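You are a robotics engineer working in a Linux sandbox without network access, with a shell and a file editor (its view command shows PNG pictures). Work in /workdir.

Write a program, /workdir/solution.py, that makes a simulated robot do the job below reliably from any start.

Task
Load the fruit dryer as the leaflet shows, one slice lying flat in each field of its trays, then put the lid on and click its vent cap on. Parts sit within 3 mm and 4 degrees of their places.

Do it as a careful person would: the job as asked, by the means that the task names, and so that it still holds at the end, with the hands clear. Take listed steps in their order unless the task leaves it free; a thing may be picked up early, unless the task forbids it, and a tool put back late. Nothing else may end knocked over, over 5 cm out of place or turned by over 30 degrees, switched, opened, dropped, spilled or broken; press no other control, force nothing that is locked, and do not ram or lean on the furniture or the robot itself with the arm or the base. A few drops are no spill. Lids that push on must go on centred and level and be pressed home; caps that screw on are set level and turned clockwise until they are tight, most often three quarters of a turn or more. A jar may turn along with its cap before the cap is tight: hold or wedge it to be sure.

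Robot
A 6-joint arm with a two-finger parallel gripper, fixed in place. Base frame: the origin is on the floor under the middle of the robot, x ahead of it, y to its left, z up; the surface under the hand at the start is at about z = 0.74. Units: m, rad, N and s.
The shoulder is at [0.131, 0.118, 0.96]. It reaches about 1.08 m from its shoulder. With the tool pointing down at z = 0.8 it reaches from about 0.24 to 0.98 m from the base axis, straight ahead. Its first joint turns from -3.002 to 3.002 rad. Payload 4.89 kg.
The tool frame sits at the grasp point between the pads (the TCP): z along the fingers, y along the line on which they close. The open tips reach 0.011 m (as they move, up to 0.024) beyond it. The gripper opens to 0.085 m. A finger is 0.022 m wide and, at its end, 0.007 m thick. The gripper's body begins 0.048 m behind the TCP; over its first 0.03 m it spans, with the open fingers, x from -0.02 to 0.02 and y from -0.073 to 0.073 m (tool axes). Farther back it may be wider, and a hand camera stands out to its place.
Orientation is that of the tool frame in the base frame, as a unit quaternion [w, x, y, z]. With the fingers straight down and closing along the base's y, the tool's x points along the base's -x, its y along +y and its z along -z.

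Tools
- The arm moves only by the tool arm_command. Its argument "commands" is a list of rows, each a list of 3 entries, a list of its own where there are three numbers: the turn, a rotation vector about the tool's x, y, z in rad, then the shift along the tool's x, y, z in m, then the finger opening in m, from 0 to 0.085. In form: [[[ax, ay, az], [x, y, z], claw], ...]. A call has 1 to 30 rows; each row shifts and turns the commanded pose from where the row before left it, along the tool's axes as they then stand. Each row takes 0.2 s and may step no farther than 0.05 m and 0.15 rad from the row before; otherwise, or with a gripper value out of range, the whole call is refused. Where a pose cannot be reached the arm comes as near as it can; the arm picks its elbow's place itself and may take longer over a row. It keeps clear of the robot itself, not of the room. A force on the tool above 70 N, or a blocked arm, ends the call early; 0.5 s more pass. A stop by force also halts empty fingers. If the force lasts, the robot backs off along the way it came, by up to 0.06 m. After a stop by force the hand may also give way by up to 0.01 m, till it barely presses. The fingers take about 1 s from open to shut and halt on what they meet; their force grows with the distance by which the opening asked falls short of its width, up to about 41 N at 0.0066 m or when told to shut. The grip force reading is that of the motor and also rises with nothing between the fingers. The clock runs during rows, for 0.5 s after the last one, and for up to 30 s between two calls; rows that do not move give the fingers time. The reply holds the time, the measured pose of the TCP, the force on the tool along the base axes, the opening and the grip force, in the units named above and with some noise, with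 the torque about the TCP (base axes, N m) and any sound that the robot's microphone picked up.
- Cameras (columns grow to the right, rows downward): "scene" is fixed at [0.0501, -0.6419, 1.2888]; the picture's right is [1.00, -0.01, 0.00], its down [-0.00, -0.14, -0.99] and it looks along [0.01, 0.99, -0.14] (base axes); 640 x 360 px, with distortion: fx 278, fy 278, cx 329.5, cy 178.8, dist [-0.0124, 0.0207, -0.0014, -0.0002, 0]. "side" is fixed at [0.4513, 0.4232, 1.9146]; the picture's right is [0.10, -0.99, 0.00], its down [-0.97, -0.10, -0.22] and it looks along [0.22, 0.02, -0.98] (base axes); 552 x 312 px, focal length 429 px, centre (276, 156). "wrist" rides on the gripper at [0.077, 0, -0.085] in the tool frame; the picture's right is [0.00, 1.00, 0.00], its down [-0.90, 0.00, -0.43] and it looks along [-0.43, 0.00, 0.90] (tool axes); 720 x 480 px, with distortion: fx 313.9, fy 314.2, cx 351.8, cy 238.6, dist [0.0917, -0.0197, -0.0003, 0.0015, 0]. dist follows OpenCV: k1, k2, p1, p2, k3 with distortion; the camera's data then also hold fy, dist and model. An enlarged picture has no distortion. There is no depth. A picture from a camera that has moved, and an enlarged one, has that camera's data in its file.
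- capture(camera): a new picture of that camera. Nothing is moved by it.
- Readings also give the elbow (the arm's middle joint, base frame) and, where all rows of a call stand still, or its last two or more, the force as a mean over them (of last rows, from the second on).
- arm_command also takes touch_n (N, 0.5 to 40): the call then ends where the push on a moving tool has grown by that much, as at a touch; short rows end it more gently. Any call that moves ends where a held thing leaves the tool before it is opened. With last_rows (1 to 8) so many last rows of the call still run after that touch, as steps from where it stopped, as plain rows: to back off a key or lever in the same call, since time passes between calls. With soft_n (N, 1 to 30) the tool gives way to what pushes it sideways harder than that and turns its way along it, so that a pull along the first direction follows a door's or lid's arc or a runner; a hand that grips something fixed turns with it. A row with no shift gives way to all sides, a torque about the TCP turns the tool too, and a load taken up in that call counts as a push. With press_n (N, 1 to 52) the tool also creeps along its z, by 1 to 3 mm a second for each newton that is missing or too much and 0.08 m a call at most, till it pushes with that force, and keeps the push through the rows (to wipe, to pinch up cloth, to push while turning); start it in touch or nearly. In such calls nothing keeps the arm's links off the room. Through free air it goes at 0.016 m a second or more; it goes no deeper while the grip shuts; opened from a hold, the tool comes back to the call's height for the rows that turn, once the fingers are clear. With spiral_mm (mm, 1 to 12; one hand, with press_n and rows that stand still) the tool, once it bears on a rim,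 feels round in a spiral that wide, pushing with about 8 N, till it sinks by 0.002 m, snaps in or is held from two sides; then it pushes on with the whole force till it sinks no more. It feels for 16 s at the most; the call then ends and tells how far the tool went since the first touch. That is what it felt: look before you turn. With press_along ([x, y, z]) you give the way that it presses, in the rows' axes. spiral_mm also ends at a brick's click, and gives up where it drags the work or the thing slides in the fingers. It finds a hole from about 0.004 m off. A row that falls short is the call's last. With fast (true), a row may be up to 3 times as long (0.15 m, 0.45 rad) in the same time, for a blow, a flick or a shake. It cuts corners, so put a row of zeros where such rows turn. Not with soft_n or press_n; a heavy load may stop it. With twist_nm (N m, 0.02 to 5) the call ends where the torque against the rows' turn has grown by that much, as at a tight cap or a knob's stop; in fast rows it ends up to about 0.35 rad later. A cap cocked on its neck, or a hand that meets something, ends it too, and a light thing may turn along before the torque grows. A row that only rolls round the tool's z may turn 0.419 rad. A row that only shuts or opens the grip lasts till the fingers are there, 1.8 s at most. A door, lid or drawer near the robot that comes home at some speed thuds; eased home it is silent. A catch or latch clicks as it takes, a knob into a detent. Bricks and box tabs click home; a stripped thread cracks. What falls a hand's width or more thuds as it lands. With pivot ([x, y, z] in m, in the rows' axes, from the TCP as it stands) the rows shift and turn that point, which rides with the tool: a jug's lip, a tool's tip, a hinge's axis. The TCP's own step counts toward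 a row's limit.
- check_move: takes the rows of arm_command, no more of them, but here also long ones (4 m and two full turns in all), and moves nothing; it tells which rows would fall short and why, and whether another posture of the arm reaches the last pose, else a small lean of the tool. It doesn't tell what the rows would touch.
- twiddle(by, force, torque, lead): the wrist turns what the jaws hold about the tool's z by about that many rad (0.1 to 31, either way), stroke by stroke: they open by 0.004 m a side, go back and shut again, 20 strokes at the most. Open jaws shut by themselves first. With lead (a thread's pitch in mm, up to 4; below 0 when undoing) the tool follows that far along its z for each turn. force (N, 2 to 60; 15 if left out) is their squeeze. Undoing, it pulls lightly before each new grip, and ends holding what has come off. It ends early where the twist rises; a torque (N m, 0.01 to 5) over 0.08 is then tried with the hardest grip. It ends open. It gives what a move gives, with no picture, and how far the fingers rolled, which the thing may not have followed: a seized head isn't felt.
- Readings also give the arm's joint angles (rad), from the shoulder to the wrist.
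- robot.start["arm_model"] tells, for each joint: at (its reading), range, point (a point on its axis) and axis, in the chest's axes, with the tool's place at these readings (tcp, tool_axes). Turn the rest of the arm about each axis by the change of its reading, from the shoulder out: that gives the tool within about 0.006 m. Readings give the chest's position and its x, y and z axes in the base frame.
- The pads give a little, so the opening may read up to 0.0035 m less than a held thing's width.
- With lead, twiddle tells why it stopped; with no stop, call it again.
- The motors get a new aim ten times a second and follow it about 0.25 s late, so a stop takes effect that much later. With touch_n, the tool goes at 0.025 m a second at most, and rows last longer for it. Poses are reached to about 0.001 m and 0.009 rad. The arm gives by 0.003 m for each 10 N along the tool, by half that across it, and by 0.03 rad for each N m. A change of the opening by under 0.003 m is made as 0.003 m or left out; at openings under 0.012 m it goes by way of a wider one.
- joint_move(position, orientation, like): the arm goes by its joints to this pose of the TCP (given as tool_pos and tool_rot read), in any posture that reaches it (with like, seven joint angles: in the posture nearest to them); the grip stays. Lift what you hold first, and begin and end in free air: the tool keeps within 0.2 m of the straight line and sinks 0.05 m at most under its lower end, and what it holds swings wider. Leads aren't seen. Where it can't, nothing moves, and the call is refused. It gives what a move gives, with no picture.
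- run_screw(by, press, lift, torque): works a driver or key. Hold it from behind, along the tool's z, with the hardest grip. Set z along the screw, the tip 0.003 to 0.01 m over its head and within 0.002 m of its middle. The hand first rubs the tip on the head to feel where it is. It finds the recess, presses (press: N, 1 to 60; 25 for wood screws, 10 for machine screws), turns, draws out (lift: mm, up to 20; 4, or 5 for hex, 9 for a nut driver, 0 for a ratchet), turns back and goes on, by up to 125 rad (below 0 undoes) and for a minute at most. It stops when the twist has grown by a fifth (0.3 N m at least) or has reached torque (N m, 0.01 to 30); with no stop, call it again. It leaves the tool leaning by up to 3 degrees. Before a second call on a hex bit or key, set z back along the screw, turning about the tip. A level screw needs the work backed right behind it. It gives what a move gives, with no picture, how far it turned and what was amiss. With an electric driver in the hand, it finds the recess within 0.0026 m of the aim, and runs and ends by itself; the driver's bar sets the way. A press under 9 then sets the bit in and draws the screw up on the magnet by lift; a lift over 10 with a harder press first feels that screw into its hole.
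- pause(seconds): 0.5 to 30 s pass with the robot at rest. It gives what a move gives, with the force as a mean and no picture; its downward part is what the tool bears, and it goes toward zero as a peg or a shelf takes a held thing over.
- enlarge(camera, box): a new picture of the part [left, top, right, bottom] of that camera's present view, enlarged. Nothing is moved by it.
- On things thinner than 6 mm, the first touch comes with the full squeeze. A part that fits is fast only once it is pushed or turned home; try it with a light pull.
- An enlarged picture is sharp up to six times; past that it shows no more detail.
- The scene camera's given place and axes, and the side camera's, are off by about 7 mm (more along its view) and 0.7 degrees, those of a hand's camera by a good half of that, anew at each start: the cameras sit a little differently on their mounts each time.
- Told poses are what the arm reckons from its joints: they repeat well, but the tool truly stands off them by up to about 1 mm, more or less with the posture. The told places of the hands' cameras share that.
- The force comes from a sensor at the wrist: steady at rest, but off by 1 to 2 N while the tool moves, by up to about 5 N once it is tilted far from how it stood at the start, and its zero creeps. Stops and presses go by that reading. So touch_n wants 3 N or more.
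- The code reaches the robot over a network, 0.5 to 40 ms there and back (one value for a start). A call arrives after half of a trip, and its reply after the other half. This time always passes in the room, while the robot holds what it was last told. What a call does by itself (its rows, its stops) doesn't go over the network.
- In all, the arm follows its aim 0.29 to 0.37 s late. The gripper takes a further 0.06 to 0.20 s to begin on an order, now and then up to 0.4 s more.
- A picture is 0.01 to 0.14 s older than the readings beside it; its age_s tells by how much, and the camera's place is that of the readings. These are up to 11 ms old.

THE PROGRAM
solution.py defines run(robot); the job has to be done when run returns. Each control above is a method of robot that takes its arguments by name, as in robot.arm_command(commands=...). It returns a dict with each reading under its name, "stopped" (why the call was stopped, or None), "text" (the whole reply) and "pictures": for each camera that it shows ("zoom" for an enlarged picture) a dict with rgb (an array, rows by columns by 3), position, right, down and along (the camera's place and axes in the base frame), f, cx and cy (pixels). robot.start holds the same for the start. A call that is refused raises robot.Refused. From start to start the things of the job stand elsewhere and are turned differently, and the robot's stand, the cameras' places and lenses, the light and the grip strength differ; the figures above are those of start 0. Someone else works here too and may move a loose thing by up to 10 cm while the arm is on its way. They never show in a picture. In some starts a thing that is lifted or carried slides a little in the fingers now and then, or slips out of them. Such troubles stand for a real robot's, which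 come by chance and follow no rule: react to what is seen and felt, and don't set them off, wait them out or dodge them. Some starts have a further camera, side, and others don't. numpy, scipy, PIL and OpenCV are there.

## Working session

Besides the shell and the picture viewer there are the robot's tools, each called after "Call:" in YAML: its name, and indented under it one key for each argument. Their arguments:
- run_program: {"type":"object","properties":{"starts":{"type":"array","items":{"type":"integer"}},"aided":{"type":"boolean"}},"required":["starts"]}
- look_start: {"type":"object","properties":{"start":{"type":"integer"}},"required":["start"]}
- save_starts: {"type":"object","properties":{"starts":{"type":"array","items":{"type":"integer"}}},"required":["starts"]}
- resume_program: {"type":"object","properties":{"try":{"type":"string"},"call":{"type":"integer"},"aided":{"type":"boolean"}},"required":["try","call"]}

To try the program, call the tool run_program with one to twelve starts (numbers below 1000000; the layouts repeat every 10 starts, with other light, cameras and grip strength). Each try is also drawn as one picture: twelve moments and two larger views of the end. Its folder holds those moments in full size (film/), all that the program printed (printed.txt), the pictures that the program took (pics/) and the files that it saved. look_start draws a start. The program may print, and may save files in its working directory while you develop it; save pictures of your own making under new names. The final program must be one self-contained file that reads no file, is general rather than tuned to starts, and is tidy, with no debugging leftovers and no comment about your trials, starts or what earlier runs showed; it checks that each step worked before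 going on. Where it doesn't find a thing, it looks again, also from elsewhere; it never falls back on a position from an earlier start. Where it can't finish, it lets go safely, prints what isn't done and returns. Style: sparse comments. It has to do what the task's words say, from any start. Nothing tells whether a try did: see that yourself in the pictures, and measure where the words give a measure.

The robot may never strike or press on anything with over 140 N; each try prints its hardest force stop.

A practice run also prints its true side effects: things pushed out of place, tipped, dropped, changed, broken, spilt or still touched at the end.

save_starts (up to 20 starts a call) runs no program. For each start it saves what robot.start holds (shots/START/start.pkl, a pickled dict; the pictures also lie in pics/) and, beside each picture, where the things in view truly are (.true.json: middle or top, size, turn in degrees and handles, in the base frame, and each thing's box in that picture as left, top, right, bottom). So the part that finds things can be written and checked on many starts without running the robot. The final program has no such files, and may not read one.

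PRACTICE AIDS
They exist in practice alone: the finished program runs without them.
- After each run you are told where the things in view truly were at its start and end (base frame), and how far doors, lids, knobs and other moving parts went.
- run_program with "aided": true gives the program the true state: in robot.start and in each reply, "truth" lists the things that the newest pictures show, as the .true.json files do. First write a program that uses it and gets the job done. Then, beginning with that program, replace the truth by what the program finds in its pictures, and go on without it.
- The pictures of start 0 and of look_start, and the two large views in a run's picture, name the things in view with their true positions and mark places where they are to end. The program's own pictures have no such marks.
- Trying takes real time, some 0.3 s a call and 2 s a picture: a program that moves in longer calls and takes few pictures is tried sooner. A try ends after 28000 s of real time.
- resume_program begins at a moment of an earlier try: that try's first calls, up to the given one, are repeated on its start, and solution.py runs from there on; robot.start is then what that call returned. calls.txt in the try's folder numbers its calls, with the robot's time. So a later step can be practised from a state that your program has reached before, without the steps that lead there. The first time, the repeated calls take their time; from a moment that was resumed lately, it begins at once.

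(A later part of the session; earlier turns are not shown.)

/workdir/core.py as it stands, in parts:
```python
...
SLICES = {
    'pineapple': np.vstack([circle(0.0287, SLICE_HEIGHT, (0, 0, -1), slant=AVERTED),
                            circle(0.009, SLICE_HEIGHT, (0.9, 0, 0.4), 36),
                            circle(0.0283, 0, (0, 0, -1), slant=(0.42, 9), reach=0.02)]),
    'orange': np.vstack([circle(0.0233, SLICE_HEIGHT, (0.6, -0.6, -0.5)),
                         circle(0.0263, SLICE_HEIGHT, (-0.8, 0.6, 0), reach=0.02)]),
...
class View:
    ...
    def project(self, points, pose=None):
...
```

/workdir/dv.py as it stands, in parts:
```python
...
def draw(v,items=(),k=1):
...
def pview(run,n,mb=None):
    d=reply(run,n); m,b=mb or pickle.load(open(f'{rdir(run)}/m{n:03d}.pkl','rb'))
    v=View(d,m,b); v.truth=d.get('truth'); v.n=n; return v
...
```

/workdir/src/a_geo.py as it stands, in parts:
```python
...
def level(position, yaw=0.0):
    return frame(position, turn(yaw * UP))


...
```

Call:
run_program:
  starts: [20,21,22,23,24,25,26,27,28,29,130,131]

```text
start 20: the program ran to its end; ended at 536 s after 270 calls; force stops 0; side effects: none; picture: runs/028_start20/film.png
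truly, at the start (base frame, m): fruit dryer base middle [0.765, 0.45, 0.771], turned -95.0 degrees; drying tray middle [0.564, 0.706, 0.756], turned -89.0 degrees; pineapple ring middle [0.793, 0.259, 0.757], turned -91.0 degrees; pineapple ring middle [0.708, 0.176, 0.757], turned -24.0 degrees; pineapple ring middle [0.54, 0.093, 0.757], turned 43.0 degrees; pineapple ring middle [0.792, 0.091, 0.757], turned 110.0 degrees; pineapple ring middle [0.625, 0.26, 0.757], turned 177.0 degrees; pineapple ring middle [0.54, 0.177, 0.757], turned -116.0 degrees; drying tray middle [0.764, 0.715, 0.756], turned -89.0 degrees; orange slice middle [0.708, 0.092, 0.757], turned -91.0 degrees; orange slice middle [0.541, 0.261, 0.757], turned -24.0 degrees; orange slice middle [0.792, 0.175, 0.757], turned 43.0 degrees; kiwi slice middle [0.709, 0.26, 0.757], turned 110.0 degrees; kiwi slice middle [0.624, 0.092, 0.757], turned 177.0 degrees; kiwi slice middle [0.624, 0.176, 0.757], turned -116.0 degrees; dryer lid middle [0.568, 0.44, 0.758], turned -90.0 degrees
truly, at the end (base frame, m): fruit dryer base middle [0.765, 0.45, 0.771], turned -95.0 degrees; drying tray middle [0.769, 0.449, 0.814], turned -95.0 degrees; pineapple ring middle [0.801, 0.373, 0.812], turned -91.0 degrees; pineapple ring middle [0.73, 0.454, 0.812], turned -24.0 degrees; pineapple ring middle [0.815, 0.52, 0.812], turned 44.0 degrees; pineapple ring middle [0.723, 0.379, 0.812], turned 153.0 degrees; pineapple ring middle [0.808, 0.446, 0.812], turned 177.0 degrees; pineapple ring middle [0.737, 0.528, 0.812], turned -116.0 degrees; drying tray middle [0.769, 0.449, 0.842], turned -95.0 degrees; orange slice middle [0.807, 0.447, 0.84], turned -91.0 degrees; orange slice middle [0.814, 0.52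, 0.84], turned -23.0 degrees; orange slice middle [0.8, 0.373, 0.84], turned 44.0 degrees; kiwi slice middle [0.722, 0.381, 0.84], turned 111.0 degrees; kiwi slice middle [0.736, 0.527, 0.84], turned 178.0 degrees; kiwi slice middle [0.73, 0.454, 0.84], turned -116.0 degrees; dryer lid middle [0.768, 0.449, 0.872], turned -96.0 degrees
The dryer is loaded and closed.
calls {'pic': 85, 'call': 270} real 843 cpu 40

start 21: the program ran to its end; ended at 514 s after 258 calls; force stops 0; side effects: none; picture: runs/028_start21/film.png
truly, at the start (base frame, m): fruit dryer base middle [0.769, 0.439, 0.771], turned -89.0 degrees; drying tray middle [0.554, 0.72, 0.756], turned -89.0 degrees; pineapple ring middle [0.762, 0.258, 0.757], turned -89.0 degrees; pineapple ring middle [0.68, 0.171, 0.757], turned -22.0 degrees; pineapple ring middle [0.515, 0.083, 0.757], turned 45.0 degrees; pineapple ring middle [0.767, 0.09, 0.757], turned 112.0 degrees; pineapple ring middle [0.594, 0.253, 0.757], turned 179.0 degrees; pineapple ring middle [0.512, 0.167, 0.757], turned -114.0 degrees; drying tray middle [0.775, 0.705, 0.756], turned -99.0 degrees; orange slice middle [0.683, 0.088, 0.757], turned -89.0 degrees; orange slice middle [0.51, 0.251, 0.757], turned -22.0 degrees; orange slice middle [0.764, 0.174, 0.757], turned 45.0 degrees; kiwi slice middle [0.678, 0.255, 0.757], turned 112.0 degrees; kiwi slice middle [0.599, 0.085, 0.757], turned 179.0 degrees; kiwi slice middle [0.596, 0.169, 0.757], turned -114.0 degrees; dryer lid middle [0.568, 0.44, 0.758], turned -90.0 degrees
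truly, at the end (base frame, m): fruit dryer base middle [0.767, 0.44, 0.771], turned -88.0 degrees; drying tray middle [0.772, 0.44, 0.814], turned -88.0 degrees; pineapple ring middle [0.736, 0.366, 0.812], turned -103.0 degrees; pineapple ring middle [0.733, 0.439, 0.812], turned -22.0 degrees; pineapple ring middle [0.807, 0.516, 0.812], turned 46.0 degrees; pineapple ring middle [0.814, 0.369, 0.812], turned 113.0 degrees; pineapple ring middle [0.811, 0.442, 0.812], turned 180.0 degrees; pineapple ring middle [0.731, 0.513, 0.812], turned -113.0 degrees; drying tray middle [0.772, 0.44, 0.842], turned -88.0 degrees; orange slice middle [0.81, 0.443, 0.84], turned -89.0 degrees; orange slice middle [0.807, 0.516, 0.84], turned -22.0 degrees; orange slice middle [0.813, 0.368, 0.84], turned 45.0 degrees; kiwi slice middle [0.735, 0.366, 0.84], turned 126.0 degrees; kiwi slice middle [0.729, 0.514, 0.84], turned 179.0 degrees; kiwi slice middle [0.733, 0.439, 0.84], turned -114.0 degrees; dryer lid middle [0.772, 0.44, 0.872], turned -88.0 degrees
The dryer is loaded and closed.
calls {'pic': 83, 'call': 258} real 780 cpu 38

start 22: the program ran to its end; ended at 679 s after 338 calls; force stops 0; side effects: none; picture: runs/028_start22/film.png
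truly, at the start (base frame, m): fruit dryer base middle [0.765, 0.456, 0.771], turned -89.0 degrees; drying tray middle [0.565, 0.708, 0.756], turned -95.0 degrees; pineapple ring middle [0.797, 0.253, 0.757], turned -87.0 degrees; pineapple ring middle [0.718, 0.164, 0.757], turned -20.0 degrees; pineapple ring middle [0.556, 0.071, 0.757], turned 47.0 degrees; pineapple ring middle [0.807, 0.086, 0.757], turned 114.0 degrees; pineapple ring middle [0.629, 0.243, 0.757], turned -179.0 degrees; pineapple ring middle [0.55, 0.154, 0.757], turned -112.0 degrees; drying tray middle [0.782, 0.719, 0.756], turned -87.0 degrees; orange slice middle [0.723, 0.081, 0.757], turned -87.0 degrees; orange slice middle [0.545, 0.238, 0.757], turned -20.0 degrees; orange slice middle [0.802, 0.169, 0.757], turned 47.0 degrees; kiwi slice middle [0.713, 0.248, 0.757], turned 114.0 degrees; kiwi slice middle [0.639, 0.076, 0.757], turned -179.0 degrees; kiwi slice middle [0.634, 0.159, 0.757], turned -112.0 degrees; dryer lid middle [0.568, 0.44, 0.758], turned -90.0 degrees
truly, at the end (base frame, m): fruit dryer base middle [0.765, 0.456, 0.771], turned -89.0 degrees; drying tray middle [0.769, 0.456, 0.814], turned -89.0 degrees; pineapple ring middle [0.809, 0.382, 0.812], turned -73.0 degrees; pineapple ring middle [0.73, 0.455, 0.812], turned -6.0 degrees; pineapple ring middle [0.806, 0.531, 0.812], turned 61.0 degrees; pineapple ring middle [0.731, 0.382, 0.812], turned 128.0 degrees; pineapple ring middle [0.808, 0.458, 0.812], turned -166.0 degrees; pineapple ring middle [0.73, 0.53, 0.812], turned -98.0 degrees; drying tray middle [0.768, 0.457, 0.842], turned -89.0 degrees; orange slice middle [0.806, 0.457, 0.84], turned -74.0 degrees; orange slice middle [0.805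, 0.533, 0.84], turned -6.0 degrees; orange slice middle [0.809, 0.384, 0.84], turned 41.0 degrees; kiwi slice middle [0.731, 0.382, 0.84], turned 108.0 degrees; kiwi slice middle [0.729, 0.529, 0.84], turned -166.0 degrees; kiwi slice middle [0.728, 0.455, 0.84], turned -116.0 degrees; dryer lid middle [0.768, 0.457, 0.872], turned -89.0 degrees
Looking again: the tray does not lie in the fingers as it should
Looking again: the tray does not lie in the fingers as it should
Looking again: the kiwi does not lie in the fingers as it should
The dryer is loaded and closed.
calls {'pic': 112, 'call': 338} real 1023 cpu 79

start 23: the program ran to its end; ended at 514 s after 261 calls; force stops 0; side effects: none; picture: runs/028_start23/film.png
truly, at the start (base frame, m): fruit dryer base middle [0.761, 0.44, 0.771], turned -90.0 degrees; drying tray middle [0.585, 0.72, 0.756], turned -91.0 degrees; pineapple ring middle [0.761, 0.258, 0.757], turned -90.0 degrees; pineapple ring middle [0.676, 0.174, 0.757], turned -23.0 degrees; pineapple ring middle [0.508, 0.09, 0.757], turned 44.0 degrees; pineapple ring middle [0.76, 0.09, 0.757], turned 111.0 degrees; pineapple ring middle [0.593, 0.258, 0.757], turned 178.0 degrees; pineapple ring middle [0.508, 0.174, 0.757], turned -115.0 degrees; drying tray middle [0.778, 0.713, 0.756], turned -84.0 degrees; orange slice middle [0.676, 0.09, 0.757], turned -90.0 degrees; orange slice middle [0.509, 0.258, 0.757], turned -23.0 degrees; orange slice middle [0.76, 0.174, 0.757], turned 44.0 degrees; kiwi slice middle [0.677, 0.258, 0.757], turned 111.0 degrees; kiwi slice middle [0.592, 0.09, 0.757], turned 178.0 degrees; kiwi slice middle [0.592, 0.174, 0.757], turned -115.0 degrees; dryer lid middle [0.57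, 0.441, 0.758], turned -89.0 degrees
truly, at the end (base frame, m): fruit dryer base middle [0.762, 0.441, 0.771], turned -91.0 degrees; drying tray middle [0.767, 0.44, 0.814], turned -91.0 degrees; pineapple ring middle [0.728, 0.366, 0.812], turned -104.0 degrees; pineapple ring middle [0.729, 0.44, 0.812], turned -23.0 degrees; pineapple ring middle [0.807, 0.514, 0.812], turned 43.0 degrees; pineapple ring middle [0.806, 0.366, 0.812], turned 111.0 degrees; pineapple ring middle [0.807, 0.44, 0.812], turned 178.0 degrees; pineapple ring middle [0.728, 0.515, 0.812], turned -115.0 degrees; drying tray middle [0.767, 0.441, 0.842], turned -90.0 degrees; orange slice middle [0.807, 0.44, 0.84], turned -90.0 degrees; orange slice middle [0.807, 0.514, 0.84], turned -23.0 degrees; orange slice middle [0.805, 0.366, 0.84], turned 44.0 degrees; kiwi slice middle [0.729, 0.366, 0.84], turned 125.0 degrees; kiwi slice middle [0.729, 0.515, 0.84], turned 178.0 degrees; kiwi slice middle [0.728, 0.441, 0.84], turned -115.0 degrees; dryer lid middle [0.768, 0.441, 0.872], turned -90.0 degrees
The dryer is loaded and closed.
calls {'pic': 84, 'call': 261} real 775 cpu 37

start 24: the program ran to its end; ended at 617 s after 314 calls; force stops 0; side effects: none; picture: runs/028_start24/film.png
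truly, at the start (base frame, m): fruit dryer base middle [0.767, 0.432, 0.771], turned -86.0 degrees; drying tray middle [0.565, 0.716, 0.756], turned -90.0 degrees; pineapple ring middle [0.798, 0.245, 0.757], turned -90.0 degrees; pineapple ring middle [0.714, 0.161, 0.757], turned -23.0 degrees; pineapple ring middle [0.545, 0.079, 0.757], turned 44.0 degrees; pineapple ring middle [0.797, 0.077, 0.757], turned 111.0 degrees; pineapple ring middle [0.63, 0.246, 0.757], turned 178.0 degrees; pineapple ring middle [0.546, 0.163, 0.757], turned -115.0 degrees; drying tray middle [0.768, 0.692, 0.756], turned -92.0 degrees; orange slice middle [0.713, 0.077, 0.757], turned -90.0 degrees; orange slice middle [0.546, 0.247, 0.757], turned -23.0 degrees; orange slice middle [0.798, 0.161, 0.757], turned 44.0 degrees; kiwi slice middle [0.714, 0.245, 0.757], turned 111.0 degrees; kiwi slice middle [0.629, 0.078, 0.757], turned 178.0 degrees; kiwi slice middle [0.63, 0.162, 0.757], turned -115.0 degrees; dryer lid middle [0.568, 0.445, 0.758], turned -91.0 degrees
truly, at the end (base frame, m): fruit dryer base middle [0.767, 0.432, 0.771], turned -86.0 degrees; drying tray middle [0.771, 0.432, 0.814], turned -86.0 degrees; pineapple ring middle [0.738, 0.356, 0.812], turned -94.0 degrees; pineapple ring middle [0.733, 0.43, 0.812], turned -26.0 degrees; pineapple ring middle [0.805, 0.51, 0.812], turned 43.0 degrees; pineapple ring middle [0.815, 0.363, 0.812], turned 107.0 degrees; pineapple ring middle [0.81, 0.436, 0.812], turned 174.0 degrees; pineapple ring middle [0.728, 0.505, 0.812], turned -120.0 degrees; drying tray middle [0.771, 0.432, 0.842], turned -86.0 degrees; orange slice middle [0.809, 0.436, 0.84], turned -94.0 degrees; orange slice middle [0.804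, 0.51, 0.84], turned -28.0 degrees; orange slice middle [0.815, 0.362, 0.84], turned 39.0 degrees; kiwi slice middle [0.739, 0.356, 0.84], turned -153.0 degrees; kiwi slice middle [0.726, 0.504, 0.84], turned 173.0 degrees; kiwi slice middle [0.733, 0.43, 0.84], turned -120.0 degrees; dryer lid middle [0.771, 0.432, 0.872], turned -86.0 degrees
Looking again: the pineapple does not lie in the fingers as it should
The dryer is loaded and closed.
calls {'pic': 106, 'call': 314} real 972 cpu 63

start 25: the program ran to its end; ended at 612 s after 302 calls; force stops 0; side effects: none; picture: runs/028_start25/film.png
truly, at the start (base frame, m): fruit dryer base middle [0.769, 0.424, 0.771], turned -89.0 degrees; drying tray middle [0.571, 0.698, 0.756], turned -91.0 degrees; pineapple ring middle [0.791, 0.241, 0.757], turned -90.0 degrees; pineapple ring middle [0.707, 0.157, 0.757], turned -23.0 degrees; pineapple ring middle [0.539, 0.073, 0.757], turned 44.0 degrees; pineapple ring middle [0.791, 0.073, 0.757], turned 111.0 degrees; pineapple ring middle [0.623, 0.241, 0.757], turned 178.0 degrees; pineapple ring middle [0.539, 0.157, 0.757], turned -115.0 degrees; drying tray middle [0.77, 0.707, 0.756], turned -92.0 degrees; orange slice middle [0.707, 0.073, 0.757], turned -90.0 degrees; orange slice middle [0.539, 0.241, 0.757], turned -23.0 degrees; orange slice middle [0.791, 0.157, 0.757], turned 44.0 degrees; kiwi slice middle [0.707, 0.241, 0.757], turned 111.0 degrees; kiwi slice middle [0.623, 0.073, 0.757], turned 178.0 degrees; kiwi slice middle [0.623, 0.157, 0.757], turned -115.0 degrees; dryer lid middle [0.575, 0.436, 0.758], turned -86.0 degrees
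truly, at the end (base frame, m): fruit dryer base middle [0.769, 0.424, 0.771], turned -88.0 degrees; drying tray middle [0.774, 0.424, 0.814], turned -88.0 degrees; pineapple ring middle [0.817, 0.351, 0.812], turned -104.0 degrees; pineapple ring middle [0.736, 0.422, 0.812], turned -23.0 degrees; pineapple ring middle [0.812, 0.499, 0.812], turned 45.0 degrees; pineapple ring middle [0.737, 0.348, 0.812], turned 112.0 degrees; pineapple ring middle [0.815, 0.425, 0.812], turned 180.0 degrees; pineapple ring middle [0.735, 0.496, 0.812], turned -115.0 degrees; drying tray middle [0.775, 0.423, 0.842], turned -88.0 degrees; orange slice middle [0.816, 0.424, 0.84], turned -90.0 degrees; orange slice middle [0.814, 0.498, 0.84], turned -23.0 degrees; orange slice middle [0.817, 0.349, 0.84], turned 44.0 degrees; kiwi slice middle [0.738, 0.347, 0.84], turned 141.0 degrees; kiwi slice middle [0.735, 0.496, 0.84], turned 178.0 degrees; kiwi slice middle [0.737, 0.421, 0.84], turned -115.0 degrees; dryer lid middle [0.775, 0.423, 0.872], turned -88.0 degrees
Looking again: the kiwi is not where it was
Looking again: the kiwi does not lie in the fingers as it should
The dryer is loaded and closed.
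calls {'pic': 102, 'call': 302} real 1006 cpu 56

start 26: the program ran to its end; ended at 550 s after 275 calls; force stops 0; side effects: none; picture: runs/028_start26/film.png
truly, at the start (base frame, m): fruit dryer base middle [0.775, 0.456, 0.771], turned -89.0 degrees; drying tray middle [0.566, 0.722, 0.756], turned -89.0 degrees; pineapple ring middle [0.815, 0.261, 0.757], turned -90.0 degrees; pineapple ring middle [0.73, 0.178, 0.757], turned -23.0 degrees; pineapple ring middle [0.562, 0.096, 0.757], turned 44.0 degrees; pineapple ring middle [0.814, 0.093, 0.757], turned 111.0 degrees; pineapple ring middle [0.647, 0.263, 0.757], turned 178.0 degrees; pineapple ring middle [0.562, 0.18, 0.757], turned -115.0 degrees; drying tray middle [0.774, 0.714, 0.756], turned -89.0 degrees; orange slice middle [0.73, 0.094, 0.757], turned -90.0 degrees; orange slice middle [0.563, 0.264, 0.757], turned -23.0 degrees; orange slice middle [0.814, 0.177, 0.757], turned 44.0 degrees; kiwi slice middle [0.731, 0.262, 0.757], turned 111.0 degrees; kiwi slice middle [0.646, 0.095, 0.757], turned 178.0 degrees; kiwi slice middle [0.646, 0.179, 0.757], turned -115.0 degrees; dryer lid middle [0.579, 0.448, 0.758], turned -93.0 degrees
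truly, at the end (base frame, m): fruit dryer base middle [0.775, 0.456, 0.771], turned -89.0 degrees; drying tray middle [0.779, 0.456, 0.814], turned -89.0 degrees; pineapple ring middle [0.82, 0.384, 0.812], turned -94.0 degrees; pineapple ring middle [0.74, 0.455, 0.812], turned -28.0 degrees; pineapple ring middle [0.74, 0.53, 0.812], turned 68.0 degrees; pineapple ring middle [0.742, 0.382, 0.812], turned 107.0 degrees; pineapple ring middle [0.818, 0.458, 0.812], turned 173.0 degrees; pineapple ring middle [0.817, 0.531, 0.812], turned -134.0 degrees; drying tray middle [0.779, 0.456, 0.842], turned -89.0 degrees; orange slice middle [0.817, 0.457, 0.84], turned -94.0 degrees; orange slice middle [0.816, 0.532, 0.84], turned -28.0 degrees; orange slice middle [0.82, 0.383, 0.84], turned 40.0 degrees; kiwi slice middle [0.742, 0.381, 0.84], turned 106.0 degrees; kiwi slice middle [0.739, 0.529, 0.84], turned 172.0 degrees; kiwi slice middle [0.74, 0.455, 0.84], turned -120.0 degrees; dryer lid middle [0.779, 0.456, 0.872], turned -89.0 degrees
Looking again: the pineapple does not lie in the fingers as it should
The dryer is loaded and closed.
calls {'pic': 90, 'call': 275} real 814 cpu 43

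start 27: the program ran to its end; ended at 527 s after 257 calls; force stops 0; side effects: none; picture: runs/028_start27/film.png
truly, at the start (base frame, m): fruit dryer base middle [0.763, 0.455, 0.771], turned -92.0 degrees; drying tray middle [0.558, 0.717, 0.756], turned -93.0 degrees; pineapple ring middle [0.762, 0.255, 0.757], turned -87.0 degrees; pineapple ring middle [0.683, 0.167, 0.757], turned -20.0 degrees; pineapple ring middle [0.52, 0.073, 0.757], turned 47.0 degrees; pineapple ring middle [0.772, 0.088, 0.757], turned 114.0 degrees; pineapple ring middle [0.594, 0.246, 0.757], turned -179.0 degrees; pineapple ring middle [0.515, 0.157, 0.757], turned -112.0 degrees; drying tray middle [0.775, 0.72, 0.756], turned -89.0 degrees; orange slice middle [0.688, 0.083, 0.757], turned -87.0 degrees; orange slice middle [0.511, 0.241, 0.757], turned -20.0 degrees; orange slice middle [0.767, 0.172, 0.757], turned 47.0 degrees; kiwi slice middle [0.678, 0.251, 0.757], turned 114.0 degrees; kiwi slice middle [0.604, 0.078, 0.757], turned -179.0 degrees; kiwi slice middle [0.599, 0.162, 0.757], turned -112.0 degrees; dryer lid middle [0.566, 0.454, 0.758], turned -91.0 degrees
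truly, at the end (base frame, m): fruit dryer base middle [0.763, 0.455, 0.771], turned -92.0 degrees; drying tray middle [0.768, 0.454, 0.814], turned -92.0 degrees; pineapple ring middle [0.805, 0.378, 0.812], turned -87.0 degrees; pineapple ring middle [0.73, 0.455, 0.812], turned -20.0 degrees; pineapple ring middle [0.81, 0.528, 0.812], turned 48.0 degrees; pineapple ring middle [0.727, 0.382, 0.812], turned 115.0 degrees; pineapple ring middle [0.807, 0.452, 0.812], turned -179.0 degrees; pineapple ring middle [0.732, 0.529, 0.812], turned -112.0 degrees; drying tray middle [0.768, 0.454, 0.842], turned -92.0 degrees; orange slice middle [0.808, 0.452, 0.84], turned -87.0 degrees; orange slice middle [0.81, 0.527, 0.84], turned -20.0 degrees; orange slice middle [0.806, 0.378, 0.84], turned 47.0 degrees; kiwi slice middle [0.727, 0.38, 0.84], turned 114.0 degrees; kiwi slice middle [0.732, 0.529, 0.84], turned -179.0 degrees; kiwi slice middle [0.729, 0.455, 0.84], turned -112.0 degrees; dryer lid middle [0.767, 0.454, 0.872], turned -92.0 degrees
The dryer is loaded and closed.
calls {'pic': 83, 'call': 257} real 813 cpu 39

start 28: the program ran to its end; ended at 544 s after 272 calls; force stops 0; side effects: none; picture: runs/028_start28/film.png
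truly, at the start (base frame, m): fruit dryer base middle [0.761, 0.429, 0.771], turned -89.0 degrees; drying tray middle [0.577, 0.713, 0.756], turned -89.0 degrees; pineapple ring middle [0.761, 0.25, 0.757], turned -87.0 degrees; pineapple ring middle [0.681, 0.162, 0.757], turned -20.0 degrees; pineapple ring middle [0.517, 0.071, 0.757], turned 47.0 degrees; pineapple ring middle [0.769, 0.082, 0.757], turned 114.0 degrees; pineapple ring middle [0.593, 0.242, 0.757], turned -179.0 degrees; pineapple ring middle [0.513, 0.155, 0.757], turned -112.0 degrees; drying tray middle [0.777, 0.7, 0.756], turned -83.0 degrees; orange slice middle [0.685, 0.078, 0.757], turned -87.0 degrees; orange slice middle [0.51, 0.239, 0.757], turned -20.0 degrees; orange slice middle [0.765, 0.166, 0.757], turned 47.0 degrees; kiwi slice middle [0.677, 0.246, 0.757], turned 114.0 degrees; kiwi slice middle [0.601, 0.074, 0.757], turned -179.0 degrees; kiwi slice middle [0.597, 0.158, 0.757], turned -112.0 degrees; dryer lid middle [0.56, 0.449, 0.758], turned -89.0 degrees
truly, at the end (base frame, m): fruit dryer base middle [0.761, 0.429, 0.771], turned -89.0 degrees; drying tray middle [0.765, 0.429, 0.814], turned -89.0 degrees; pineapple ring middle [0.728, 0.355, 0.812], turned -102.0 degrees; pineapple ring middle [0.726, 0.43, 0.812], turned -21.0 degrees; pineapple ring middle [0.803, 0.505, 0.812], turned 47.0 degrees; pineapple ring middle [0.806, 0.357, 0.812], turned 114.0 degrees; pineapple ring middle [0.805, 0.43, 0.812], turned -180.0 degrees; pineapple ring middle [0.725, 0.504, 0.812], turned -113.0 degrees; drying tray middle [0.765, 0.429, 0.842], turned -89.0 degrees; orange slice middle [0.805, 0.431, 0.84], turned -87.0 degrees; orange slice middle [0.802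, 0.505, 0.84], turned -20.0 degrees; orange slice middle [0.806, 0.357, 0.84], turned 47.0 degrees; kiwi slice middle [0.727, 0.355, 0.84], turned 128.0 degrees; kiwi slice middle [0.725, 0.503, 0.84], turned 179.0 degrees; kiwi slice middle [0.726, 0.43, 0.84], turned -112.0 degrees; dryer lid middle [0.765, 0.429, 0.872], turned -89.0 degrees
Looking again: the cap is not where it was
The dryer is loaded and closed.
calls {'pic': 89, 'call': 272} real 833 cpu 46

start 29: the program ran to its end; ended at 562 s after 279 calls; force stops 0; side effects: none; picture: runs/028_start29/film.png
truly, at the start (base frame, m): fruit dryer base middle [0.763, 0.455, 0.771], turned -90.0 degrees; drying tray middle [0.555, 0.718, 0.756], turned -92.0 degrees; pineapple ring middle [0.777, 0.241, 0.757], turned -93.0 degrees; pineapple ring middle [0.689, 0.161, 0.757], turned -26.0 degrees; pineapple ring middle [0.517, 0.086, 0.757], turned 41.0 degrees; pineapple ring middle [0.768, 0.073, 0.757], turned 108.0 degrees; pineapple ring middle [0.609, 0.249, 0.757], turned 175.0 degrees; pineapple ring middle [0.521, 0.17, 0.757], turned -118.0 degrees; drying tray middle [0.767, 0.71, 0.756], turned -90.0 degrees; orange slice middle [0.684, 0.077, 0.757], turned -93.0 degrees; orange slice middle [0.525, 0.254, 0.757], turned -26.0 degrees; orange slice middle [0.773, 0.157, 0.757], turned 41.0 degrees; kiwi slice middle [0.693, 0.245, 0.757], turned 108.0 degrees; kiwi slice middle [0.6, 0.082, 0.757], turned 175.0 degrees; kiwi slice middle [0.605, 0.166, 0.757], turned -118.0 degrees; dryer lid middle [0.565, 0.44, 0.758], turned -97.0 degrees
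truly, at the end (base frame, m): fruit dryer base middle [0.763, 0.455, 0.771], turned -90.0 degrees; drying tray middle [0.767, 0.456, 0.814], turned -90.0 degrees; pineapple ring middle [0.805, 0.382, 0.812], turned -92.0 degrees; pineapple ring middle [0.728, 0.456, 0.812], turned -26.0 degrees; pineapple ring middle [0.804, 0.53, 0.812], turned 41.0 degrees; pineapple ring middle [0.728, 0.382, 0.812], turned 108.0 degrees; pineapple ring middle [0.806, 0.456, 0.812], turned 175.0 degrees; pineapple ring middle [0.727, 0.531, 0.812], turned -119.0 degrees; drying tray middle [0.767, 0.456, 0.842], turned -90.0 degrees; orange slice middle [0.806, 0.456, 0.84], turned -93.0 degrees; orange slice middle [0.806, 0.53, 0.84], turned -26.0 degrees; orange slice middle [0.806, 0.382, 0.84], turned 41.0 degrees; kiwi slice middle [0.728, 0.382, 0.84], turned 108.0 degrees; kiwi slice middle [0.727, 0.529, 0.84], turned 175.0 degrees; kiwi slice middle [0.727, 0.455, 0.84], turned -119.0 degrees; dryer lid middle [0.766, 0.456, 0.872], turned -90.0 degrees
The dryer is loaded and closed.
calls {'pic': 87, 'call': 279} real 851 cpu 40

start 130: the program ran to its end; ended at 542 s after 274 calls; force stops 0; side effects: none; picture: runs/028_start130/film.png
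truly, at the start (base frame, m): fruit dryer base middle [0.765, 0.45, 0.771], turned -95.0 degrees; drying tray middle [0.564, 0.706, 0.756], turned -89.0 degrees; pineapple ring middle [0.793, 0.259, 0.757], turned -91.0 degrees; pineapple ring middle [0.708, 0.176, 0.757], turned -24.0 degrees; pineapple ring middle [0.54, 0.093, 0.757], turned 43.0 degrees; pineapple ring middle [0.792, 0.091, 0.757], turned 110.0 degrees; pineapple ring middle [0.625, 0.26, 0.757], turned 177.0 degrees; pineapple ring middle [0.54, 0.177, 0.757], turned -116.0 degrees; drying tray middle [0.764, 0.715, 0.756], turned -89.0 degrees; orange slice middle [0.708, 0.092, 0.757], turned -91.0 degrees; orange slice middle [0.541, 0.261, 0.757], turned -24.0 degrees; orange slice middle [0.792, 0.175, 0.757], turned 43.0 degrees; kiwi slice middle [0.709, 0.26, 0.757], turned 110.0 degrees; kiwi slice middle [0.624, 0.092, 0.757], turned 177.0 degrees; kiwi slice middle [0.624, 0.176, 0.757], turned -116.0 degrees; dryer lid middle [0.568, 0.44, 0.758], turned -90.0 degrees
truly, at the end (base frame, m): fruit dryer base middle [0.765, 0.45, 0.771], turned -95.0 degrees; drying tray middle [0.77, 0.449, 0.814], turned -95.0 degrees; pineapple ring middle [0.803, 0.37, 0.812], turned -95.0 degrees; pineapple ring middle [0.733, 0.452, 0.812], turned -28.0 degrees; pineapple ring middle [0.816, 0.52, 0.812], turned 48.0 degrees; pineapple ring middle [0.725, 0.378, 0.812], turned -168.0 degrees; pineapple ring middle [0.809, 0.445, 0.812], turned -129.0 degrees; pineapple ring middle [0.739, 0.526, 0.812], turned -119.0 degrees; drying tray middle [0.77, 0.449, 0.842], turned -95.0 degrees; orange slice middle [0.81, 0.445, 0.84], turned -90.0 degrees; orange slice middle [0.817, 0.519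, 0.84], turned -28.0 degrees; orange slice middle [0.803, 0.371, 0.84], turned 40.0 degrees; kiwi slice middle [0.725, 0.378, 0.84], turned 106.0 degrees; kiwi slice middle [0.739, 0.525, 0.84], turned 173.0 degrees; kiwi slice middle [0.732, 0.452, 0.84], turned -120.0 degrees; dryer lid middle [0.77, 0.449, 0.872], turned -95.0 degrees
Looking again: the pineapple does not lie in the fingers as it should
The dryer is loaded and closed.
calls {'pic': 90, 'call': 274} real 846 cpu 45

start 131: the program ran to its end; ended at 608 s after 290 calls; force stops 0; side effects: none; picture: runs/028_start131/film.png
truly, at the start (base frame, m): fruit dryer base middle [0.769, 0.439, 0.771], turned -89.0 degrees; drying tray middle [0.554, 0.72, 0.756], turned -89.0 degrees; pineapple ring middle [0.762, 0.258, 0.757], turned -89.0 degrees; pineapple ring middle [0.68, 0.171, 0.757], turned -22.0 degrees; pineapple ring middle [0.515, 0.083, 0.757], turned 45.0 degrees; pineapple ring middle [0.767, 0.09, 0.757], turned 112.0 degrees; pineapple ring middle [0.594, 0.253, 0.757], turned 179.0 degrees; pineapple ring middle [0.512, 0.167, 0.757], turned -114.0 degrees; drying tray middle [0.775, 0.705, 0.756], turned -99.0 degrees; orange slice middle [0.683, 0.088, 0.757], turned -89.0 degrees; orange slice middle [0.51, 0.251, 0.757], turned -22.0 degrees; orange slice middle [0.764, 0.174, 0.757], turned 45.0 degrees; kiwi slice middle [0.678, 0.255, 0.757], turned 112.0 degrees; kiwi slice middle [0.599, 0.085, 0.757], turned 179.0 degrees; kiwi slice middle [0.596, 0.169, 0.757], turned -114.0 degrees; dryer lid middle [0.568, 0.44, 0.758], turned -90.0 degrees
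truly, at the end (base frame, m): fruit dryer base middle [0.769, 0.439, 0.771], turned -89.0 degrees; drying tray middle [0.773, 0.44, 0.814], turned -89.0 degrees; pineapple ring middle [0.736, 0.366, 0.812], turned -103.0 degrees; pineapple ring middle [0.733, 0.44, 0.812], turned -22.0 degrees; pineapple ring middle [0.81, 0.515, 0.812], turned 46.0 degrees; pineapple ring middle [0.813, 0.367, 0.812], turned 113.0 degrees; pineapple ring middle [0.811, 0.441, 0.812], turned 180.0 degrees; pineapple ring middle [0.732, 0.514, 0.812], turned -114.0 degrees; drying tray middle [0.773, 0.44, 0.842], turned -89.0 degrees; orange slice middle [0.811, 0.441, 0.84], turned -83.0 degrees; orange slice middle [0.81, 0.516, 0.84], turned -22.0 degrees; orange slice middle [0.814, 0.368, 0.84], turned 45.0 degrees; kiwi slice middle [0.735, 0.365, 0.84], turned 137.0 degrees; kiwi slice middle [0.733, 0.513, 0.84], turned 179.0 degrees; kiwi slice middle [0.735, 0.439, 0.84], turned -114.0 degrees; dryer lid middle [0.772, 0.439, 0.872], turned -88.0 degrees
Looking again: the fingers met something above the orange
Looking again: the orange is not in sight
The dryer is loaded and closed.
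calls {'pic': 97, 'call': 290} real 952 cpu 70
```

```bash
cd /workdir; ls runs/028_start131 | grep -v "^[pm][0-9]*.pkl"; ls runs/028_start131/film | head -30; cat runs/028_start131/printed.txt | head; grep -c "heard: snap" runs/028*/log.txt | tr '\n' ' '; grep -n -B22 -A60 "met something above the orange" runs/028_start131/log.txt | grep -v " fit V" | cut -c1-190 | head -90
```

```text
calls.txt
film
film.png
h070.pkl
h074.pkl
h079.pkl
log.txt
pics
printed.txt
solution.py
00_0s.png
01_28s.png
02_58s.png
03_86s.png
04_119s.png
05_152s.png
06_196s.png
07_247s.png
08_312s.png
09_393s.png
10_501s.png
11_608s.png
Looking again: the fingers met something above the orange
Looking again: the orange is not in sight
The dryer is loaded and closed.
calls {'pic': 97, 'call': 290} real 952 cpu 70
runs/028_start130/log.txt:1 runs/028_start131/log.txt:1 runs/028_start20/log.txt:1 runs/028_start21/log.txt:1 runs/028_start22/log.txt:1 runs/028_start23/log.txt:1 runs/028_start24/log.txt:1 runs/028_start25/log.txt:1 runs/028_start26/log.txt:1 runs/028_start27/log.txt:1 runs/028_start28/log.txt:1 runs/028_start29/log.txt:1 1444-  > pick_up  orange [0.8353 0.3470 0.8349 y0.0 t0.0] 
1445-    #210 t449.7 n28 [0.8343, 0.3514, 0.9078] F [-1.1, 0.1, -0.4] w 0.0607 0.0
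1446-      #211 t452.4 n14 [0.8345, 0.3516, 0.872] F [-0.8, 1.0, -0.3] w 0.0612 0.5 stopped in row 11: the force on the tool changed by as much as was asked; the commanded pose now lies on t
1447-    < lower  [0.8341 0.3517 0.8576 y-75.0 t145.6] = 0.0144
1448:  ! pick_up Mishap('the fingers met something above the orange')
1449:! fill Mishap('the fingers met something above the orange')
1450-> let_go 
1451-  #212 t454.1 n5 [0.8337, 0.3518, 0.914] F [-0.5, -0.1, -1.3] w 0.0612 0.1
1452-  #213 t455.6 n1 [0.8337, 0.3518, 0.914] F [-0.5, 0.0, -1.1] w 0.0851 0.1
1453-> recover  orange [0.8353 0.3470 0.8349 y0.0 t0.0]
1454-  > find_stray  orange [0.8353 0.3470 0.8349 y0.0 t0.0]
1455-    #214 t458.1 n8 [0.8547, 0.2907, 1.0233] F [0.1, -0.3, -0.5] w 0.0851 0.1
1456-    #215 PIC 70
1457-    #216 t461.1 n11 [0.7851, 0.313, 1.0231] F [-0.1, -0.4, -0.3] w 0.0851 0.0
1458-    #217 PIC 71
1459-    #218 t464.1 n11 [0.788, 0.3854, 1.0228] F [-1.1, -0.9, -0.5] w 0.0851 0.2
1460-    #219 PIC 72
1461-    #220 t467.2 n11 [0.834, 0.3461, 1.0308] F [-0.6, -0.3, -0.5] w 0.0851 0.0
1462-    #221 PIC 73
1463-    HUNT orange [70, 71, 72, 73] [0.8120 0.4420 0.8344 y56.7 t1.4] -0.3931920555077182 marks [[0.64, 0.71, 0.84, 0.81], [0.0, 0.0, 0.0, 0.0]] truth  cpu 5
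1464-    #222 t474.2 n5 [0.6962, 0.3788, 1.0662] F [0.2, -0.6, -0.9] w 0.0851 0.2
1465-    #223 PIC 74
1466-    #224 t476.5 n7 [0.5753, 0.145, 1.0664] F [-0.4, 0.4, -0.7] w 0.0851 0.0
1467-    #225 PIC 75
1468-    #226 t479.1 n9 [0.4049, 0.4597, 1.0657] F [-0.2, -0.8, -0.5] w 0.0851 0.0
1469-    #227 PIC 76
1470-    #228 t481.5 n8 [0.5535, 0.6845, 1.0639] F [0.1, -0.4, -0.6] w 0.0849 0.2
1471-    #229 PIC 77
1472-    #230 t485.6 n16 [0.8839, 0.1316, 1.0652] F [-0.3, -0.2, -0.3] w 0.0851 0.0
1473-    #231 PIC 78
1474-    HUNT orange [74, 75, 76, 77, 78] [0.8114 0.4414 0.8348 y-102.6 t0.8] -0.6183391919405095 marks [[0.78, 0.4, 0.55, 0.0, 0.62], [0.0, 0.0, 0.0, 0.0, 0.0]] truth  cpu 6
1475-    #232 t495.2 n12 [0.8225, 0.3835, 1.0224] F [-0.1, -0.8, -0.4] w 0.0851 0.0
1476-    #233 PIC 79
1477-    #234 t497.9 n9 [0.7664, 0.4024, 1.0224] F [0.2, -0.5, -0.6] w 0.0851 0.0
1478-    #235 PIC 80
1479-    #236 t500.9 n11 [0.7614, 0.4748, 1.0227] F [-0.5, -0.8, -0.8] w 0.0851 0.1
1480-    #237 PIC 81
1481-    #238 t503.9 n11 [0.8017, 0.4326, 1.03] F [-0.3, -0.2, -0.8] w 0.0851 0.1
1482-    #239 PIC 82
1483-    HUNT orange [79, 80, 81, 82] [0.4613 0.5569 0.7621 y-53.2 t21.6] 0.1986995877279694 marks [[0.19, 0.0, 0.0, 0.0], [0.44, 0.0, 0.0, 0.0]] truth  cpu 5
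1484-  ! find_stray Mishap('the orange is not in sight')
1485-! recover Mishap('the orange is not in sight')
1486-> let_go 
1487-  #240 t510.3 n1 [0.8017, 0.4326, 1.0301] F [-0.2, -0.4, -0.7] w 0.0851 0.1
1488-  #241 t511.2 n1 [0.8017, 0.4326, 1.0301] F [-0.3, -0.4, -0.8] w 0.0851 0.0
1489-> view_stack 
1490-  #242 t513.1 n6 [0.7947, 0.4425, 1.0106] F [0.0, -0.5, -0.2] w 0.0851 0.1
1491-  #243 PIC 83
1492-  > follow_stack  V83
1494-  < follow_stack = True
1495-< view_stack = V83
1496-> fill  V83 
1497-  > note_laid  V83
```

```bash
cd /workdir && sed -n 1385,1444p runs/028_start131/log.txt | cut -c1-170 | grep -E "PIC|sup 0.[4-9]|sup 1|>|<" | grep -vE "sup 0.[0-3]" | head -40; sed -n 1,60p dv.py
```

```text
      < check_hold = V67
    < take = [0.7641 0.1741 0.7524 y46.4 t0.0]
    > carry_to  [0.8137 0.3674 0.8348 y46.4 t0.0]
      > check_hold 
        #204 PIC 68
        fit V68 120 [0.8129 0.3675 0.8749 y46.4 t0.0] -> [0.8130 0.3679 0.8746 y46.4 t1.3] sup 0.80 sp 0.17
        fit V68 120 [0.8129 0.3675 0.8749 y46.4 t0.0] -> [0.8130 0.3674 0.8750 y46.4 t0.9] sup 1.00 sp 0.15
        fit V68 120 [0.8129 0.3675 0.8749 y46.4 t0.0] -> [0.8132 0.3677 0.8747 y46.4 t1.3] sup 1.00 sp 0.15
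      < check_hold = V68
    < carry_to = V68
    > follow_stack  V68
      fit V68 1134 [0.7729 0.4404 0.8258 y-88.6 t0.0] -> [0.7731 0.4407 0.8255 y-88.6 t0.1] sup 0.79 sp 0.08
    < follow_stack = True
    > set_down  [0.8138 0.3676 0.8348 y46.4 t0.0]
      > lower_onto  [0.8138 0.3676 0.8348 y46.4 t0.0] 0.0010
        < lower  [0.8140 0.3675 0.8575 y-133.6 t179.5] 0.0010 = 0.0005
      < lower_onto = 0.0005
      > release  0.0047
< fill = False
> view_stack 
  #209 PIC 69
  > follow_stack  V69
    fit V69 1134 [0.7731 0.4407 0.8258 y-88.6 t0.0] -> [0.7729 0.4403 0.8256 y-88.6 t0.1] sup 0.80 sp 0.09
  < follow_stack = True
< view_stack = V69
> fill  V69 
  > note_laid  V69
    fit V69 156 [0.8139 0.3693 0.8348 y0.0 t0.0] -> [0.8138 0.3687 0.8345 y-0.0 t0.0] sup 0.47 sp 0.23
    fit V69 156 [0.8099 0.5153 0.8348 y0.0 t0.0] -> [0.8097 0.5163 0.8345 y0.0 t0.0] sup 0.48 sp 0.22
    fit V69 120 [0.8079 0.5153 0.8348 y0.0 t0.0] -> [0.8101 0.5165 0.8350 y-0.0 t0.0] sup 1.00 sp 0.17
    fit V69 120 [0.8119 0.3693 0.8348 y0.0 t0.0] -> [0.8140 0.3685 0.8350 y0.0 t0.0] sup 1.00 sp 0.18
    fit V69 120 [0.8099 0.4413 0.8348 y0.0 t0.0] -> [0.8116 0.4417 0.8350 y-0.0 t0.0] sup 1.00 sp 0.15
    fit V69 120 [0.8399 0.3513 0.8348 y0.0 t0.0] -> [0.8353 0.3470 0.8349 y0.0 t0.0] sup 0.53 sp 0.21
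    fit V69 84 [0.7359 0.4393 0.8348 y0.0 t0.0] -> [0.7351 0.4401 0.8345 y0.0 t0.0] sup 1.00 sp 0.08
    fit V69 84 [0.7339 0.5133 0.8348 y0.0 t0.0] -> [0.7331 0.5141 0.8344 y-0.0 t0.0] sup 1.00 sp 0.11
  > pick_up  orange [0.8353 0.3470 0.8349 y0.0 t0.0] 
import pickle,time,glob,json,sys
from core import *
import core
np.set_printoptions(precision=4,suppress=True,linewidth=200)
def xview(run,n,mount=None):
    d=pickle.load(open(f'runs/{run}/x_{n}.pkl','rb')); r=dict(d['read']); r['pictures']={'wrist':d['pic']}
    for k in ('tool_pos','tool_rot','width'):
        if k not in r: r[k]=d['last'][k]
    if mount is None: c=np.load('c0.npy'); mount=frame(c[:3],turn(c[3:6]))
    return View(r,mount,np.ones(3))
def draw(v,items=(),k=1):
    im=np.clip(v.rgb*255*1.2,0,255).astype(np.uint8).copy()
    im[cv2.morphologyEx(v.clear,cv2.MORPH_GRADIENT,np.ones((2,2)))>0]=(0,120,255)
    im=cv2.resize(im,None,fx=k,fy=k,interpolation=cv2.INTER_CUBIC)
    for model,pose in items:
        for p in v.project(carry(pose,model[:,:3])): cv2.circle(im,tuple(((p+.5)*k-.5).round().astype(int)),0,(255,0,0),-1)
        t,_=v.trace(model,pose,0.0012)
        for p,e in zip(t.pixels,v.misfit(t,pose)): cv2.circle(im,tuple(((p+.5)*k-.5).round().astype(int)),1,(0,255,0) if abs(e)<1 else (255,0,255),-1)
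    return im
def sheet(ims,cols=2,w=720,out='v/a.png'):
    ims=[cv2.resize(i,(w,w*i.shape[0]//i.shape[1]),interpolation=cv2.INTER_AREA) for i in ims]
    while len(ims)%cols: ims.append(np.zeros_like(ims[0]))
    cv2.imwrite(out,np.vstack([np.hstack(ims[i:i+cols]) for i in range(0,len(ims),cols)])[...,::-1])
def ps(p): return f'[{p[0,3]:.4f} {p[1,3]:.4f} {p[2,3]:.4f} yaw {np.degrees(yaw_of(p)):.2f} tilt {np.degrees(tilt_of(p)):.2f}]'
def fs(f): return f'{ps(f.pose)} sup {f.support:.2f} sp {f.spread*1e3:.2f}'
def rdir(run):
    run,_,s=str(run).partition('/')
    return glob.glob(f'runs/{int(run):03d}_start{s or "*"}')[0]
def reply(run,n):
    d=pickle.load(open(f'{rdir(run)}/p{n:03d}.pkl','rb')); p=d['pictures']['wrist']; p['rgb']=cv2.imdecode(p['rgb'],1); return d
def pview(run,n,mb=None):
    d=reply(run,n); m,b=mb or pickle.load(open(f'{rdir(run)}/m{n:03d}.pkl','rb'))
    v=View(d,m,b); v.truth=d.get('truth'); v.n=n; return v
def raw(run,n):
    im=reply(run,n)['pictures']['wrist']['rgb'].copy(); cv2.putText(im,f'{run}:{n}',(5,470),0,0.8,(255,255,0),2); return im
```

```bash
cd /workdir && python - <<'E'
from dv import *
v=pview('28/131',69)
im=draw(v,[(SLICES['orange'],level((0.8353,0.347,0.8349)))],k=3)
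c=(v.project(np.array([[0.82,0.36,0.845]]))[0]*3).astype(int)
cv2.imwrite('v/a.png',im[max(c[1]-300,0):c[1]+300,max(c[0]-400,0):c[0]+400,::-1])
E
```

```text
(no output)
```

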